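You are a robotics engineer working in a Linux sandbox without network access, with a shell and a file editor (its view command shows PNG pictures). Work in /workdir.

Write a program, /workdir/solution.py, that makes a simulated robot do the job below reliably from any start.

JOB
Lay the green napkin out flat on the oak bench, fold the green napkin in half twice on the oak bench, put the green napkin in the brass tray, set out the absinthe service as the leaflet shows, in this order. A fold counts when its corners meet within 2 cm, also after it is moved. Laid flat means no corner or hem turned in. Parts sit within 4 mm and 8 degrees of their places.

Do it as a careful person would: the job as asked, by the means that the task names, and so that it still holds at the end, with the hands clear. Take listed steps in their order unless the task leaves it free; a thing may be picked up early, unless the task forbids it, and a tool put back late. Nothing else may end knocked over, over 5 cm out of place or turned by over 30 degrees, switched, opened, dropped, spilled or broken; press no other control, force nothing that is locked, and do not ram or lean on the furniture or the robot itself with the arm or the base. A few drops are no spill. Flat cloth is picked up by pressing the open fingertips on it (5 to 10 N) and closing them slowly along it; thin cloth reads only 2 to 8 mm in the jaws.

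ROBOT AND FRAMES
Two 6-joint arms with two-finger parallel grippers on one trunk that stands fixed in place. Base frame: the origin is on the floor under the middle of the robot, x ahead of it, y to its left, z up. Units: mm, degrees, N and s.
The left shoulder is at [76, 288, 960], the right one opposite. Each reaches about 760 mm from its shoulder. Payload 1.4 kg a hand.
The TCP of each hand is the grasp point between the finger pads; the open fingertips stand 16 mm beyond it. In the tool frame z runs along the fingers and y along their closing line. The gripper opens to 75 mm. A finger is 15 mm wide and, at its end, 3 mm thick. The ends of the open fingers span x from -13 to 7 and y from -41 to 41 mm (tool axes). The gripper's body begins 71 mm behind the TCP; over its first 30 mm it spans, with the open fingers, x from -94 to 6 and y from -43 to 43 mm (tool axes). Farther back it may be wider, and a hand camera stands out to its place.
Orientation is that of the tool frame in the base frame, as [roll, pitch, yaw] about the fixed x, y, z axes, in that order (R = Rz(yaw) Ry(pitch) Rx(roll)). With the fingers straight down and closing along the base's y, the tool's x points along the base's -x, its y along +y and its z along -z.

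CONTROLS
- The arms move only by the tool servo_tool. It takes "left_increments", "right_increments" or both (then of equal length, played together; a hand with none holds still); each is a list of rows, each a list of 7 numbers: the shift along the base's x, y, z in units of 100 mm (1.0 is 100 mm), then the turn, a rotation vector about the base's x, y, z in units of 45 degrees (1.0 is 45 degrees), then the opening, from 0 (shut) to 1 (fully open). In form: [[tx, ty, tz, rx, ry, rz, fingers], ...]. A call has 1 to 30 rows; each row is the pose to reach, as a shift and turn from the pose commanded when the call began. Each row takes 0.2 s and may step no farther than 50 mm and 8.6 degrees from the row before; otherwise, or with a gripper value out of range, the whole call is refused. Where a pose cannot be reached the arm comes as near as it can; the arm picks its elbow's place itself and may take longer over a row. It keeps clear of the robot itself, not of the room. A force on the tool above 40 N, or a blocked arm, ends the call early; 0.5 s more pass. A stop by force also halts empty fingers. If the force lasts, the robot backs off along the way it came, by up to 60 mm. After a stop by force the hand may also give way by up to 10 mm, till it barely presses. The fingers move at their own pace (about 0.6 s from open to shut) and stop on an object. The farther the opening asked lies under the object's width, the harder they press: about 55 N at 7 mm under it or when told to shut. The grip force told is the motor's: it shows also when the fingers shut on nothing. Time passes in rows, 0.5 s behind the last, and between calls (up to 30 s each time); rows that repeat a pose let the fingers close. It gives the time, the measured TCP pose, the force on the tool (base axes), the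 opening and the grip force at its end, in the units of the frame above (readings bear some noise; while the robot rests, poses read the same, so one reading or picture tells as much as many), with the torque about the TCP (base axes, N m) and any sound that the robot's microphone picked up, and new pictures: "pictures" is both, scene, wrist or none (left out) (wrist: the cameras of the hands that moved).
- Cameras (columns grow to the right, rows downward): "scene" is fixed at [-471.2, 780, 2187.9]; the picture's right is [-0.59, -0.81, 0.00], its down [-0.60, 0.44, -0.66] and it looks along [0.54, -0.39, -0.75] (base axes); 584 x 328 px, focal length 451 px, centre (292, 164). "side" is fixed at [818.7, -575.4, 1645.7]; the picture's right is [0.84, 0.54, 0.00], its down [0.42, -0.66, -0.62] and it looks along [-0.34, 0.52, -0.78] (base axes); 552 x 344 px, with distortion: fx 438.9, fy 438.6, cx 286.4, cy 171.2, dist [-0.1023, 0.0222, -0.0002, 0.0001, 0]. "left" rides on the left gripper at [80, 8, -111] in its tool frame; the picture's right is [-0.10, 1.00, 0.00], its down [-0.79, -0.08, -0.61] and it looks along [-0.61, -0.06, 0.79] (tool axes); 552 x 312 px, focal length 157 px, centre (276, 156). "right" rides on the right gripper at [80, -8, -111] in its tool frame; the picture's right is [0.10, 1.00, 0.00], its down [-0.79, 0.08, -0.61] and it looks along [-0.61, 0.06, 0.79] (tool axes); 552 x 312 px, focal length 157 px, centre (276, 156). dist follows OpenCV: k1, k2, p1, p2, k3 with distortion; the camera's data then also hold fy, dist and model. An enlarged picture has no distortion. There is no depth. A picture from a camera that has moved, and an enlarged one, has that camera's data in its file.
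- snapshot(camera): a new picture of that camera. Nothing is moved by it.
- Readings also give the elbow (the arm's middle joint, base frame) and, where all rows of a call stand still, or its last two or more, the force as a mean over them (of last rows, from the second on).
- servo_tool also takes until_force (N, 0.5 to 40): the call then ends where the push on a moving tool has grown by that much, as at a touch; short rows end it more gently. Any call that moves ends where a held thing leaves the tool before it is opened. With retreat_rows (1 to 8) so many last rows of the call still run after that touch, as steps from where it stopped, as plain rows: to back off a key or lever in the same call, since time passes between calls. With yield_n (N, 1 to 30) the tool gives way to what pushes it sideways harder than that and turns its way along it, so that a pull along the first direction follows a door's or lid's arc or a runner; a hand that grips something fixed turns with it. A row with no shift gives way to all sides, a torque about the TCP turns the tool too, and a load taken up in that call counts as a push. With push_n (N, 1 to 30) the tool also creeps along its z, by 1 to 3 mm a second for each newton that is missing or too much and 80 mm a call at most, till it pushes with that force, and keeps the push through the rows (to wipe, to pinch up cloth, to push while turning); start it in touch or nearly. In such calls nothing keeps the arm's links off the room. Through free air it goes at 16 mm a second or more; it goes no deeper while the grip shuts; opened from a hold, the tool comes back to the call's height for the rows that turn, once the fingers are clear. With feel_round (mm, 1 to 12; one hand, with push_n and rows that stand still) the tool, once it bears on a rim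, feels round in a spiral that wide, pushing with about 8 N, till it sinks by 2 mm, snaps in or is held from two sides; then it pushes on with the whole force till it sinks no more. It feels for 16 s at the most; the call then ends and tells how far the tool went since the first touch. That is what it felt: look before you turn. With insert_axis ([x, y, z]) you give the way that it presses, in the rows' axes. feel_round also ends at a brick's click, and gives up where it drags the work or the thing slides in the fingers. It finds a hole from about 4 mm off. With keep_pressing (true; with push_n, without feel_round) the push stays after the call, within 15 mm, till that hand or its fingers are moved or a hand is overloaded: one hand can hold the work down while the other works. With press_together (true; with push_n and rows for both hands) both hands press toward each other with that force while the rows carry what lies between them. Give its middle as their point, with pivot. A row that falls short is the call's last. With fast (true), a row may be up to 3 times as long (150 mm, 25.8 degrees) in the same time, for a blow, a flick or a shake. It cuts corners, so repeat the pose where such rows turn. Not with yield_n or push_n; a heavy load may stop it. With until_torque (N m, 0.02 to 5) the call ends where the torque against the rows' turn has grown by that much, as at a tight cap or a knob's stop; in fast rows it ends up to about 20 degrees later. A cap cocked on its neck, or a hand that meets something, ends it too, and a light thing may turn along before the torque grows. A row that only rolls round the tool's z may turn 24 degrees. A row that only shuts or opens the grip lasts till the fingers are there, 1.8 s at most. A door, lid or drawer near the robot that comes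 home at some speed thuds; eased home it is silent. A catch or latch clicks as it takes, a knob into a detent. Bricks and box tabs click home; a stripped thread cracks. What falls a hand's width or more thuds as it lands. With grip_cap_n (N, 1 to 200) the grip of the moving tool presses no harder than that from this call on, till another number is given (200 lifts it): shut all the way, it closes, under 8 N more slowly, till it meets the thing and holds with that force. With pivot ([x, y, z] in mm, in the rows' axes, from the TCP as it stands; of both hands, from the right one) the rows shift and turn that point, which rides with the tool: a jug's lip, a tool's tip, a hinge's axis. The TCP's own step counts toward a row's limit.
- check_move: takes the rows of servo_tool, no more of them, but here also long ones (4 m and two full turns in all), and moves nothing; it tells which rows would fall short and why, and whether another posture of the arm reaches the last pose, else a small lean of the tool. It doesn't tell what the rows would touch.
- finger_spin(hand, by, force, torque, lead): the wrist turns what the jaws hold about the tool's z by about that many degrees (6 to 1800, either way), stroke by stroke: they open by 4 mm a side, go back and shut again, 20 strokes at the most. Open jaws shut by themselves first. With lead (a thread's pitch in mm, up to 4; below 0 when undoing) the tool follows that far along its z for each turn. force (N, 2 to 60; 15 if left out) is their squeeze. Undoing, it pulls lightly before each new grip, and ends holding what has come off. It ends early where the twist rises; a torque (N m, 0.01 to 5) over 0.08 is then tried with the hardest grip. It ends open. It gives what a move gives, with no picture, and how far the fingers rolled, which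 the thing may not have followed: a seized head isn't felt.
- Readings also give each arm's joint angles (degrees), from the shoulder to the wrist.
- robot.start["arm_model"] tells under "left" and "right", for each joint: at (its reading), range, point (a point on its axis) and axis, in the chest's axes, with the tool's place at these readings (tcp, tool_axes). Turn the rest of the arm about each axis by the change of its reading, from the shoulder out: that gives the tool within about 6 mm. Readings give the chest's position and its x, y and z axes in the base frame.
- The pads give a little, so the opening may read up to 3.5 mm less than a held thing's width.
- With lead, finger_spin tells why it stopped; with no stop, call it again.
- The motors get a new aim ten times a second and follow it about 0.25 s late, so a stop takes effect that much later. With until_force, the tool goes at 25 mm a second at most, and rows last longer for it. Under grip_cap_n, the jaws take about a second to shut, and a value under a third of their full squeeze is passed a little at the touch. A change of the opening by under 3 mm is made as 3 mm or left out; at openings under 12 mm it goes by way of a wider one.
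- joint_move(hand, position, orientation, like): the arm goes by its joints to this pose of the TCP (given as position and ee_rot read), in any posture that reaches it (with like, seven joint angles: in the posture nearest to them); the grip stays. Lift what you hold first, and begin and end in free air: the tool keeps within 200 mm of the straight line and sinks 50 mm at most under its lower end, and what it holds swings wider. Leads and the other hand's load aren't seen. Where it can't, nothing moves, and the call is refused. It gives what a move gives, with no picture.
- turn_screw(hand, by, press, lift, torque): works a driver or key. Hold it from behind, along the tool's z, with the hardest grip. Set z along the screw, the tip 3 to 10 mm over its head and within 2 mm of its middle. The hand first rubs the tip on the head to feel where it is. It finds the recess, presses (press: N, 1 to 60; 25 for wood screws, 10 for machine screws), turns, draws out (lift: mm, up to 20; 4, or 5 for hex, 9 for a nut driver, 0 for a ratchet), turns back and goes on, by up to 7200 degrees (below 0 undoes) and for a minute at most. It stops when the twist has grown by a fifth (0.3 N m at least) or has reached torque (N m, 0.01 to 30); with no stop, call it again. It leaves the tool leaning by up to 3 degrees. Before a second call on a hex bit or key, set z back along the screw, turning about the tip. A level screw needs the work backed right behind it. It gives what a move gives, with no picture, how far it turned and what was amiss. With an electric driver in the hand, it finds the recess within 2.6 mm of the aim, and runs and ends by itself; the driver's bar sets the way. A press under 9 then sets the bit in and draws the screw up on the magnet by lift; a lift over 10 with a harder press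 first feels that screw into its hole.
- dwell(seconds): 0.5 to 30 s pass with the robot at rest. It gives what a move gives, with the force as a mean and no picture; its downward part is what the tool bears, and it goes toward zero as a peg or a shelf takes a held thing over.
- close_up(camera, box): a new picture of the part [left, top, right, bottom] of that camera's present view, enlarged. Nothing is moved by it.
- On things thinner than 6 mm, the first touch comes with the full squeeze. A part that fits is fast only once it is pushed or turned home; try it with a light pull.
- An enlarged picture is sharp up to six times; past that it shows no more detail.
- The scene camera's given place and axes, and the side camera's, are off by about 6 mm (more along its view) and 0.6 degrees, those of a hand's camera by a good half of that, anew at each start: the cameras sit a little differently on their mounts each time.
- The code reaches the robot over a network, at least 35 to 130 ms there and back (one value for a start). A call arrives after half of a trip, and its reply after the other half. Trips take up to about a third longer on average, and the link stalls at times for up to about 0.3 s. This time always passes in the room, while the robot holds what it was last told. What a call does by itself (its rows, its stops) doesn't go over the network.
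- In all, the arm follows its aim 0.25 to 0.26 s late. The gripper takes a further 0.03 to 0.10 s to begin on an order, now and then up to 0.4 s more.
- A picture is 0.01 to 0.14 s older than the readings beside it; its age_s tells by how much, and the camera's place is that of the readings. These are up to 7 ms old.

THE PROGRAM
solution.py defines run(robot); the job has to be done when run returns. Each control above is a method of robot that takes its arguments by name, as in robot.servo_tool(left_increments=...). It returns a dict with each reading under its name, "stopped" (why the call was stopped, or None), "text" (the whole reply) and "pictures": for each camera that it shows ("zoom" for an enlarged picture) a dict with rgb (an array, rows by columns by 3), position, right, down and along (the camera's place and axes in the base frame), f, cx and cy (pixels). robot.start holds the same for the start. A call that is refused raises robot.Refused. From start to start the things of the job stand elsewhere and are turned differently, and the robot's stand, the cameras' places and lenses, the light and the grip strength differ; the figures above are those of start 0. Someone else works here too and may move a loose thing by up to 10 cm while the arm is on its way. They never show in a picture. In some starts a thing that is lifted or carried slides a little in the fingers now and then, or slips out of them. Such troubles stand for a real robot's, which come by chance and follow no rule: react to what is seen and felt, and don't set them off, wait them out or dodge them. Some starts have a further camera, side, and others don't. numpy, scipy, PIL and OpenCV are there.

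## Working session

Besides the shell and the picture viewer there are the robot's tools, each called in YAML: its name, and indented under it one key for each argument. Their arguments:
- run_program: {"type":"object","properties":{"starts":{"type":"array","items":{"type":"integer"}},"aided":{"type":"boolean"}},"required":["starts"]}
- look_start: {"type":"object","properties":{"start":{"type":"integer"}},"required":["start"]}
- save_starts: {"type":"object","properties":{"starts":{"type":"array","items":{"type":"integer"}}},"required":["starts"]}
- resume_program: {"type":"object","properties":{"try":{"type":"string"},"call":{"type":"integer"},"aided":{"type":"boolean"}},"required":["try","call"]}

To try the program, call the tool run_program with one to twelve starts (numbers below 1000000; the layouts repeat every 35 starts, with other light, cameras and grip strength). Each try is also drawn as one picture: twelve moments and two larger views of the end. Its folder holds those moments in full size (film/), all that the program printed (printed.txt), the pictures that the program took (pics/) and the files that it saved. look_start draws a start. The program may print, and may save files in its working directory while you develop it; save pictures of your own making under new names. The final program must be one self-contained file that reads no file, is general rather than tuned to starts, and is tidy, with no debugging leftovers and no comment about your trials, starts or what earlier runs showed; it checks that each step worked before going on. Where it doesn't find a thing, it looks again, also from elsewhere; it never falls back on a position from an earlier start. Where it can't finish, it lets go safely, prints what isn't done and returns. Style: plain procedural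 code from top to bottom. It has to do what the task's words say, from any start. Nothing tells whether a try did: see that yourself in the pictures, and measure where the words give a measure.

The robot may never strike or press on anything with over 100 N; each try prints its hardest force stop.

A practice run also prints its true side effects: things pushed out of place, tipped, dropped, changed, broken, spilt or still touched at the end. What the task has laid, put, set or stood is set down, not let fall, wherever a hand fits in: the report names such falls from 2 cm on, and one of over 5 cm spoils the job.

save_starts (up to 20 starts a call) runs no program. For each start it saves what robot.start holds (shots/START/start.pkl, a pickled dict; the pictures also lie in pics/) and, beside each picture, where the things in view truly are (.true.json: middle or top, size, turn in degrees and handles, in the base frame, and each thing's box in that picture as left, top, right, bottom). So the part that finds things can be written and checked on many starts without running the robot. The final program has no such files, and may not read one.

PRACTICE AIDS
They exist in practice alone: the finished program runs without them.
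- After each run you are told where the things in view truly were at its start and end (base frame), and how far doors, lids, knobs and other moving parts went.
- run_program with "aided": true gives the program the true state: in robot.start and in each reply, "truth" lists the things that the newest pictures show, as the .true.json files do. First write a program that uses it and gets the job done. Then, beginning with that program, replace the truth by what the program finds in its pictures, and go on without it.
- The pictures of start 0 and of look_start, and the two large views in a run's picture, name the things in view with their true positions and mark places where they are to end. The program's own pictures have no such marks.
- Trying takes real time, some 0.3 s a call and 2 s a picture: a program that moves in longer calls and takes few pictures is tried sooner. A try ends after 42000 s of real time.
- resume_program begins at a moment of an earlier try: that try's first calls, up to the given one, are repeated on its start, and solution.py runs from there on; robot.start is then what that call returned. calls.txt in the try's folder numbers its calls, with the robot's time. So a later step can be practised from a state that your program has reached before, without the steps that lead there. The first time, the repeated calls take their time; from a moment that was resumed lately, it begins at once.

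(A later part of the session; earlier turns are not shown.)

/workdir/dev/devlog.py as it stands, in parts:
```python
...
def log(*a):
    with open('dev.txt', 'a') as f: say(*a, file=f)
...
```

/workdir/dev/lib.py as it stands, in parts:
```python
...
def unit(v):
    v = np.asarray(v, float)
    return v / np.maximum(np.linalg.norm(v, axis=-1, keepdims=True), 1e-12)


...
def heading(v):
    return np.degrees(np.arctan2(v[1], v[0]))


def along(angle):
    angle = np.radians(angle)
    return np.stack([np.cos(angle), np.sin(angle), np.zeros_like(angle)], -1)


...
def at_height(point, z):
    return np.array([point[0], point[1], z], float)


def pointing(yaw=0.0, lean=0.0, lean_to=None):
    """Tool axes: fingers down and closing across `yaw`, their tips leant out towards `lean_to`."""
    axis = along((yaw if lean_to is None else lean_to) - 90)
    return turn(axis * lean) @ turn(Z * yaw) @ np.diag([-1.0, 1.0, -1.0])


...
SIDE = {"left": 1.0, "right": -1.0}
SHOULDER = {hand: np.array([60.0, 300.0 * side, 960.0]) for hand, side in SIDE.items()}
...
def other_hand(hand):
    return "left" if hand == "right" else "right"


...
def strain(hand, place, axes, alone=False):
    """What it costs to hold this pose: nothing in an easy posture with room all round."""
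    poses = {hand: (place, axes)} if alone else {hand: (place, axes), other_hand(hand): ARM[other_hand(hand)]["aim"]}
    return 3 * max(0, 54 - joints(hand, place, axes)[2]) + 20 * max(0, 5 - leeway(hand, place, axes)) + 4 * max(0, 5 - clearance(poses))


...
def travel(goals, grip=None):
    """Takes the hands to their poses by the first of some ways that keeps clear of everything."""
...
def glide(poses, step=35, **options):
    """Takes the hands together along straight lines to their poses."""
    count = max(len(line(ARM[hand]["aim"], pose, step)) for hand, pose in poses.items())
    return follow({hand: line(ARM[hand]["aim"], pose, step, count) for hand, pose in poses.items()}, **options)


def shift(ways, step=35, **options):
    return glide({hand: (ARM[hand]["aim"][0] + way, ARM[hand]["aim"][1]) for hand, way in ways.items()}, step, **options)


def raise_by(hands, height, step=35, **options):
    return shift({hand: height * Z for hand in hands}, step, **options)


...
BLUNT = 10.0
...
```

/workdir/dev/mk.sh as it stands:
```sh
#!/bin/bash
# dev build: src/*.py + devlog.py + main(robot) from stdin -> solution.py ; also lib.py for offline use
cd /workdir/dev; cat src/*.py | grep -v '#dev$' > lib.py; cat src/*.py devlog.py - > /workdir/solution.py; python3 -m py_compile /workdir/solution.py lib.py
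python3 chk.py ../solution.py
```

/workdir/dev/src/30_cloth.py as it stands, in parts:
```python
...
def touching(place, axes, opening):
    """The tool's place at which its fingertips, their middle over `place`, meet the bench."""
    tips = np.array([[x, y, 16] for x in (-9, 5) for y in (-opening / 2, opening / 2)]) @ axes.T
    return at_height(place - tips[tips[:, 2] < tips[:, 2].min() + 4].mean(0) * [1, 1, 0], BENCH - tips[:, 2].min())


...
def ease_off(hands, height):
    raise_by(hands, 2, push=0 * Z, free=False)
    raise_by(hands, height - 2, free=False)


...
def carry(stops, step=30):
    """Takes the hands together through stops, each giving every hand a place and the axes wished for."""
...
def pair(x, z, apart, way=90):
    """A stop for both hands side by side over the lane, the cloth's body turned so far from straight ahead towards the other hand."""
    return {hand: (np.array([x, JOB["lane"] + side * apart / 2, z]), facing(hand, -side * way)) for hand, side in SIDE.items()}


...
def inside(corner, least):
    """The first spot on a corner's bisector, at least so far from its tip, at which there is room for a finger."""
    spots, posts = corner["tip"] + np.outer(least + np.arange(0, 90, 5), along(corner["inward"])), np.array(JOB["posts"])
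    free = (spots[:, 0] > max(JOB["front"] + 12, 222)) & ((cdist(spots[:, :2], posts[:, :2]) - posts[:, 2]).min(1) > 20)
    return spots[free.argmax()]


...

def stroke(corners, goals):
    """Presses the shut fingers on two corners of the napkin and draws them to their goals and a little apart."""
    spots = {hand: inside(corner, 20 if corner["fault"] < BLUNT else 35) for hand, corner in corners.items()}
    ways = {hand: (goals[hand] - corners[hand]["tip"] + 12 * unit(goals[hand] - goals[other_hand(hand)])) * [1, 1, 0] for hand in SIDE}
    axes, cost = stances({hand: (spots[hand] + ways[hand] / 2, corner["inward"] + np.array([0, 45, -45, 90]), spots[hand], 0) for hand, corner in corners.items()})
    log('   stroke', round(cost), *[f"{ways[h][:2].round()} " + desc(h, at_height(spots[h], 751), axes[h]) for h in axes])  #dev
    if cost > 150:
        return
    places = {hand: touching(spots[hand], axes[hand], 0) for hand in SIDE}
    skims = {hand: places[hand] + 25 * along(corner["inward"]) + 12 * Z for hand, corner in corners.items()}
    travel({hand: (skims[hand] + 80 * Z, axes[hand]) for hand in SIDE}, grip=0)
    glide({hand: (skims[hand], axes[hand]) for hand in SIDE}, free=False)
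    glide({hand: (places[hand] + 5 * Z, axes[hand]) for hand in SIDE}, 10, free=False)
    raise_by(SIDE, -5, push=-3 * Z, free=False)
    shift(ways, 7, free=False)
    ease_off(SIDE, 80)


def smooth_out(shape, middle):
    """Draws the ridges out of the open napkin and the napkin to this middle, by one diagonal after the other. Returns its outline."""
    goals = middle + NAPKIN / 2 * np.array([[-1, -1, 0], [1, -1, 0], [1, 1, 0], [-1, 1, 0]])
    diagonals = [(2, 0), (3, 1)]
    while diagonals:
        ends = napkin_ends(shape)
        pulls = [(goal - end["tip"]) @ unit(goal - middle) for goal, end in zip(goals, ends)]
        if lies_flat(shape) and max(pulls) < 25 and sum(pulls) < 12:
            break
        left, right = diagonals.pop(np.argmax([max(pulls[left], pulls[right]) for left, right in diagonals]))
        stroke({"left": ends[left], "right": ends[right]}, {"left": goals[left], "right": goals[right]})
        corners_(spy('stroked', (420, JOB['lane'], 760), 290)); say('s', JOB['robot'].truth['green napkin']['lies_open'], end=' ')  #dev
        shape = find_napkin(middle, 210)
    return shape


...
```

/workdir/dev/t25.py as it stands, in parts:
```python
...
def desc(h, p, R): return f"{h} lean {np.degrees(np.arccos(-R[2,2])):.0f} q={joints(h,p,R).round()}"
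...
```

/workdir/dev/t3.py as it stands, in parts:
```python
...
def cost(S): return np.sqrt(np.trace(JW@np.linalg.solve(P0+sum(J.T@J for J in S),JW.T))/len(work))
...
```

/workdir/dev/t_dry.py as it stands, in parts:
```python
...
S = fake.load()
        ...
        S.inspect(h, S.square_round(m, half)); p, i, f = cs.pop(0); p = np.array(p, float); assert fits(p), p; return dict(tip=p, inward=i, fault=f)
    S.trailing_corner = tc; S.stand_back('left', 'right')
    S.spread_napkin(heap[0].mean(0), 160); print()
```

```bash
cd /workdir/dev; python - <<'E'
s=open('src/30_cloth.py').read()
a=s.index('def stroke(corners, goals):'); b=s.index('def smooth_out(')
s=s[:a]+'''def dragging(hand, spots):
    """The easiest tool axes for the shut fingertips on and over these spots of the bench, and their cost."""
    out = heading(spots[0] - SHOULDER[hand])
    options = [(pointing(out + spin, lean, out + aside), lean / 2 + abs(spin) / 20)
               for spin in range(-105, 106, 35) for lean in (0, 12, 22, 32, 40, 46) for aside in (0, -35, 35)[:1 + lean]]
    costs = [cost + max(strain(hand, touching(spot, axes, 0) + up * Z, axes, alone=True) for spot in spots for up in (0, 50)) for axes, cost in options]
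    return options[np.argmin(costs)][0], min(costs)


def stroke(corners, goals):
    """Presses the shut fingers on two corners of the napkin and draws them to their goals and a little apart."""
    spots = {hand: inside(corner, 20 if corner["fault"] < BLUNT else 35) for hand, corner in corners.items()}
    ways = {hand: (goals[hand] - corners[hand]["tip"] + 12 * unit(goals[hand] - goals[other_hand(hand)])) * [1, 1, 0] for hand in SIDE}
    backs = {hand: 25 * along(corner["inward"]) for hand, corner in corners.items()}
    found = {hand: dragging(hand, [spots[hand], spots[hand] + backs[hand], spots[hand] + ways[hand]]) for hand in SIDE}
    axes = {hand: axes for hand, (axes, _) in found.items()}
    log('   stroke', *[f"{found[h][1]:.0f} {ways[h][:2].round()} " + desc(h, at_height(spots[h], 751), axes[h]) for h in axes])  #dev
    if max(cost for _, cost in found.values()) > 90:
        return
    places = {hand: touching(spots[hand], axes[hand], 0) for hand in SIDE}
    travel({hand: (places[hand] + backs[hand] + 60 * Z, axes[hand]) for hand in SIDE}, grip=0)
    glide({hand: (places[hand] + backs[hand] + 12 * Z, axes[hand]) for hand in SIDE}, free=False)
    glide({hand: (places[hand] + 5 * Z, axes[hand]) for hand in SIDE}, 10, free=False)
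    raise_by(SIDE, -5, push=-3 * Z, free=False)
    shift(ways, 7, free=False)
    ease_off(SIDE, 50)


'''+s[b:]
open('src/30_cloth.py','w').write(s)
t=open('t_dry.py').read()
t=t.replace("    S.trailing_corner = tc;","    S.stretch = lambda x, z, a, most=0: (S.carry([S.pair(x, z, a + 105 * (z > 1100) + 10, 70)]), a + 105 * (z > 1100))[1]\n    S.trailing_corner = tc;")
open('t_dry.py','w').write(t)
E
./mk.sh < m_cloth.py; time python t_dry.py 0 14 25 13 2>&1 | cut -c1-170 | awk '!s[$0]++' | head -70; grep stroke /tmp/dry/dev.txt | grep -v stroked | cut -c1-230
```

```text
UNDEFINED h in top 1672
UNDEFINED lift in unpinch 1680
=== layout 0
heap 1 0.18 heap 1 0.18    ! room -1 leeway 18 ['left', 'right'] glide:463<shift:467<raise_by:471<stroke:1345 {'left': array([545., 255., 747.]), 'right': array([251., -7
   ! room -4 leeway 12 ['left', 'right'] glide:463<shift:467<stroke:1346<smooth_out:1360 {'left': array([595., 297., 735.]), 'right': array([249., -65., 747.])}
s 0.18    ! room -9 leeway 23 ['left', 'right'] glide:463<shift:467<stroke:1346<smooth_out:1360 {'left': array([250., 296., 750.]), 'right': array([594., -77., 730.])}
s 0.18    ! room -7 leeway 34 ['left', 'right'] glide:463<let_go:1155<lay_out:1234<spread_napkin:1377 {'left': array([536., 285., 782.]), 'right': array([537., -52., 783.
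   ! room -6 leeway 42 ['left', 'right'] glide:463<set_down:1006<let_go:1156<lay_out:1234 {'left': array([533., 281., 764.]), 'right': array([535., -48., 764.])}
   ! room -8 leeway 43 ['left', 'right'] glide:463<shift:467<raise_by:471<set_down:1007 {'left': array([531., 285., 751.]), 'right': array([535., -53., 750.])}
   ! room -8 leeway 43 ['left', 'right'] glide:463<shift:467<raise_by:471<set_down:1014 {'left': array([535., 281., 755.]), 'right': array([532., -50., 754.])}
   ! room -11 leeway 32 ['left', 'right'] lay_out:1234<spread_napkin:1377<<module>:18 {'left': array([551., 309., 742.]), 'right': array([556., -76., 738.])}
pair -1.0 0.18    ! room -4 leeway 17 ['left', 'right'] glide:463<shift:467<stroke:1346<smooth_out:1360 {'left': array([596., 297., 735.]), 'right': array([250., -64., 75
s 0.18 s 0.18 
=== layout 14
heap 1 0.18 heap 1 0.18    ! room -2 leeway 18 ['left', 'right'] glide:463<shift:467<raise_by:471<stroke:1345 {'left': array([545., 331., 747.]), 'right': array([251.,   
   ! room -5 leeway 13 ['left', 'right'] glide:463<shift:467<stroke:1346<smooth_out:1360 {'left': array([595., 372., 734.]), 'right': array([248.,  11., 745.])}
s 0.18    ! room -2 leeway 27 ['left', 'right'] glide:463<shift:467<raise_by:471<stroke:1345 {'left': array([258., 347., 749.]), 'right': array([557.,  14., 741.])}
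   ! room -10 leeway 27 ['left', 'right'] glide:463<shift:467<stroke:1346<smooth_out:1360 {'left': array([250., 371., 749.]), 'right': array([589.,   4., 725.])}
s 0.18    ! room -12 leeway 35 ['left', 'right'] lay_out:1234<spread_napkin:1377<<module>:18 {'left': array([551., 386., 741.]), 'right': array([545., -10., 748.])}
   ! room -5 leeway 34 ['left', 'right'] glide:463<shift:467<raise_by:471<ease_off:1039 {'left': array([566., 384., 767.]), 'right': array([556.,   2., 770.])}
pair -1.0 0.18    ! room -4 leeway 17 ['left', 'right'] glide:463<shift:467<stroke:1346<smooth_out:1360 {'left': array([595., 374., 735.]), 'right': array([249.,  13., 75
s 0.18    ! room -9 leeway 32 ['left', 'right'] glide:463<shift:467<raise_by:471<stroke:1345 {'left': array([277., 357., 749.]), 'right': array([591.,  16., 739.])}
   ! room -9 leeway 28 ['left', 'right'] glide:463<shift:467<stroke:1346<smooth_out:1360 {'left': array([250., 371., 750.]), 'right': array([596.,  -2., 740.])}
   ! room -4 leeway 29 ['left', 'right'] glide:463<shift:467<raise_by:471<ease_off:1039 {'left': array([256., 369., 756.]), 'right': array([611.,  15., 771.])}
s 0.18 
=== layout 25
heap 1 0.18    ! room 70 leeway 1 ['right'] swing:423<travel:456<inspect:502<survey:1167 {'right': array([440., -56., 921.])}
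   ! room -3 leeway 45 ['left', 'right'] glide:463<shift:467<raise_by:471<stroke:1345 {'left': array([538., 203., 739.]), 'right': array([ 251., -129.,  747.])}
   ! room -9 leeway 41 ['left', 'right'] glide:463<shift:467<stroke:1346<smooth_out:1360 {'left': array([613., 245., 732.]), 'right': array([ 274., -122.,  748.])}
s 0.18    ! room 72 leeway 1 ['right'] swing:423<travel:456<inspect:502<survey:1167 {'right': array([436., -51., 921.])}
   ! room -2 leeway 18 ['left', 'right'] glide:463<shift:467<raise_by:471<stroke:1345 {'left': array([256., 216., 749.]), 'right': array([ 560., -120.,  743.])}
   ! room -15 leeway 15 ['left', 'right'] glide:463<shift:467<stroke:1346<smooth_out:1360 {'left': array([270., 240., 749.]), 'right': array([ 613., -128.,  729.])}
   ! room -1 leeway 15 ['left', 'right'] glide:463<shift:467<raise_by:471<ease_off:1039 {'left': array([275., 235., 756.]), 'right': array([ 635., -118.,  770.])}
s 0.18    ! room 99 leeway 1 ['left'] swing:423<travel:456<inspect:502<survey:1167 {'left': array([457., 133., 912.])}
   ! room 72 leeway 1 ['right'] swing:423<travel:456<inspect:502<survey:1167 {'right': array([436., -51., 921.])}
pair 1.0 0.18    ! room 99 leeway 1 ['left'] swing:423<travel:456<inspect:502<survey:1167 {'left': array([462., 138., 912.])}
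   ! room 70 leeway 1 ['right'] swing:423<travel:456<inspect:502<survey:1167 {'right': array([440., -56., 921.])}
   ! room -9 leeway 35 ['left', 'right'] glide:463<shift:467<stroke:1346<smooth_out:1360 {'left': array([272., 239., 750.]), 'right': array([ 615., -131.,  730.])}
   ! room -9 leeway 39 ['left', 'right'] glide:463<shift:467<stroke:1346<smooth_out:1360 {'left': array([613., 244., 732.]), 'right': array([ 274., -122.,  750.])}

=== layout 13
heap 1 0.18 heap 1 0.18    ! room -4 leeway 12 ['left', 'right'] glide:463<shift:467<stroke:1346<smooth_out:1360 {'left': array([596., 200., 734.]), 'right': array([ 250.
s 0.18    ! room -9 leeway 35 ['left', 'right'] glide:463<shift:467<stroke:1346<smooth_out:1360 {'left': array([252., 196., 750.]), 'right': array([ 591., -171.,  733.])}
s 0.18 pair -1.0 0.18    ! room -4 leeway 17 ['left', 'right'] glide:463<shift:467<stroke:1346<smooth_out:1360 {'left': array([596., 199., 734.]), 'right': array([ 250., 
s 0.18    ! room -9 leeway 35 ['left', 'right'] glide:463<shift:467<stroke:1346<smooth_out:1360 {'left': array([250., 194., 750.]), 'right': array([ 591., -171.,  733.])}
   stroke 11 [53. 38.] left lean 12 body->175 cam->70 q=[  10.   52.   85.   31.   91. -100.] 13 [ 2. 12.] right lean 0 body->-180 cam->-95 q=[ 54.  33. 119.  27.  90. -31.]
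   stroke 4 [-3. 23.] left lean 0 body->-180 cam->101 q=[ 20.  17. 149.  15.  90. -59.] 18 [33. -3.] right lean 32 body->-155 cam->165 q=[22. 60. 71. 17. 89. 33.]
   stroke 11 [3. 3.] left lean 12 body->179 cam->74 q=[   6.   63.   64.   41.   91. -100.] 5 [-43. -23.] right lean 0 body->-180 cam->-97 q=[ 52.  42. 103.  35.  90. -31.]
   stroke 4 [-23.  13.] left lean 0 body->-180 cam->105 q=[ 15.  19. 144.  16.  90. -60.] 18 [  3. -13.] right lean 32 body->-155 cam->165 q=[22. 69. 54. 25. 89. 33.]
   stroke 11 [53. 38.] left lean 12 body->-176 cam->79 q=[   2.   52.   85.   31.   91. -100.] 24 [ 2. 12.] right lean 0 body->-180 cam->-122 q=[58. 44. 99. 37. 90.  0.]
   stroke 8 [-3. 23.] left lean 0 body->-180 cam->-96 q=[-25.  17. 148.  15.  90.  59.] 36 [33. -3.] right lean 46 body->177 cam->177 q=[ 37.  66.  63.  12. 118.  31.]
   stroke 11 [3. 3.] left lean 12 body->-173 cam->82 q=[  -2.   64.   62.   43.   91. -100.] 12 [-43. -23.] right lean 0 body->-180 cam->-90 q=[ 58.  53.  82.  45.  90. -32.]
   stroke 9 [-23.  13.] left lean 0 body->-180 cam->-95 q=[-25.  20. 143.  17.  90.  60.] 47 [  3. -13.] right lean 40 body->-149 cam->168 q=[28. 72. 51. 17. 88. 33.]
   stroke 14 [75. 38.] left lean 22 body->169 cam->97 q=[ 16.  51.  88.  19.  92. -65.] 5 [24. 12.] right lean 0 body->-180 cam->-103 q=[ 47.  27. 130.  23.  90. -30.]
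   stroke 5 [19. 23.] left lean 0 body->-180 cam->-98 q=[ 11.  15. 151.  14.  90.  93.] 19 [55. -3.] right lean 22 body->-160 cam->-56 q=[  25.   56.   81.   21.   92. -100.]
   stroke 2 [-21.   3.] left lean 0 body->-180 cam->130 q=[ 20.  26. 133.  21.  90. -30.] 18 [ 25. -23.] right lean 32 body->-159 cam->161 q=[18. 64. 64. 20. 89. 33.]
   stroke 14 [25. 13.] left lean 22 body->172 cam->101 q=[ 12.  61.  69.  28.  92. -66.] 2 [ -1. -13.] right lean 0 body->-180 cam->-103 q=[ 47.  32. 121.  27.  90. -31.]
   stroke 11 [53. 38.] left lean 12 body->164 cam->59 q=[  21.   56.   78.   35.   91. -100.] 2 [ 2. 12.] right lean 0 body->-180 cam->-112 q=[ 39.  23. 137.  20.  90. -30.]
   stroke 2 [-3. 23.] left lean 0 body->-180 cam->111 q=[ 39.  24. 135.  20.  90. -30.] 14 [33. -3.] right lean 22 body->-165 cam->124 q=[10. 57. 77. 25. 88. 65.]
   stroke 11 [3. 3.] left lean 12 body->169 cam->64 q=[  16.   65.   58.   44.   91. -100.] 2 [-43. -23.] right lean 0 body->-180 cam->-111 q=[ 39.  32. 122.  26.  90. -30.]
   stroke 2 [-23.  13.] left lean 0 body->-180 cam->116 q=[ 34.  26. 132.  22.  90. -30.] 14 [  3. -13.] right lean 22 body->-165 cam->124 q=[11. 64. 62. 32. 88. 66.]
real	0m47.082s
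user	0m47.024s
sys	0m0.241s
```

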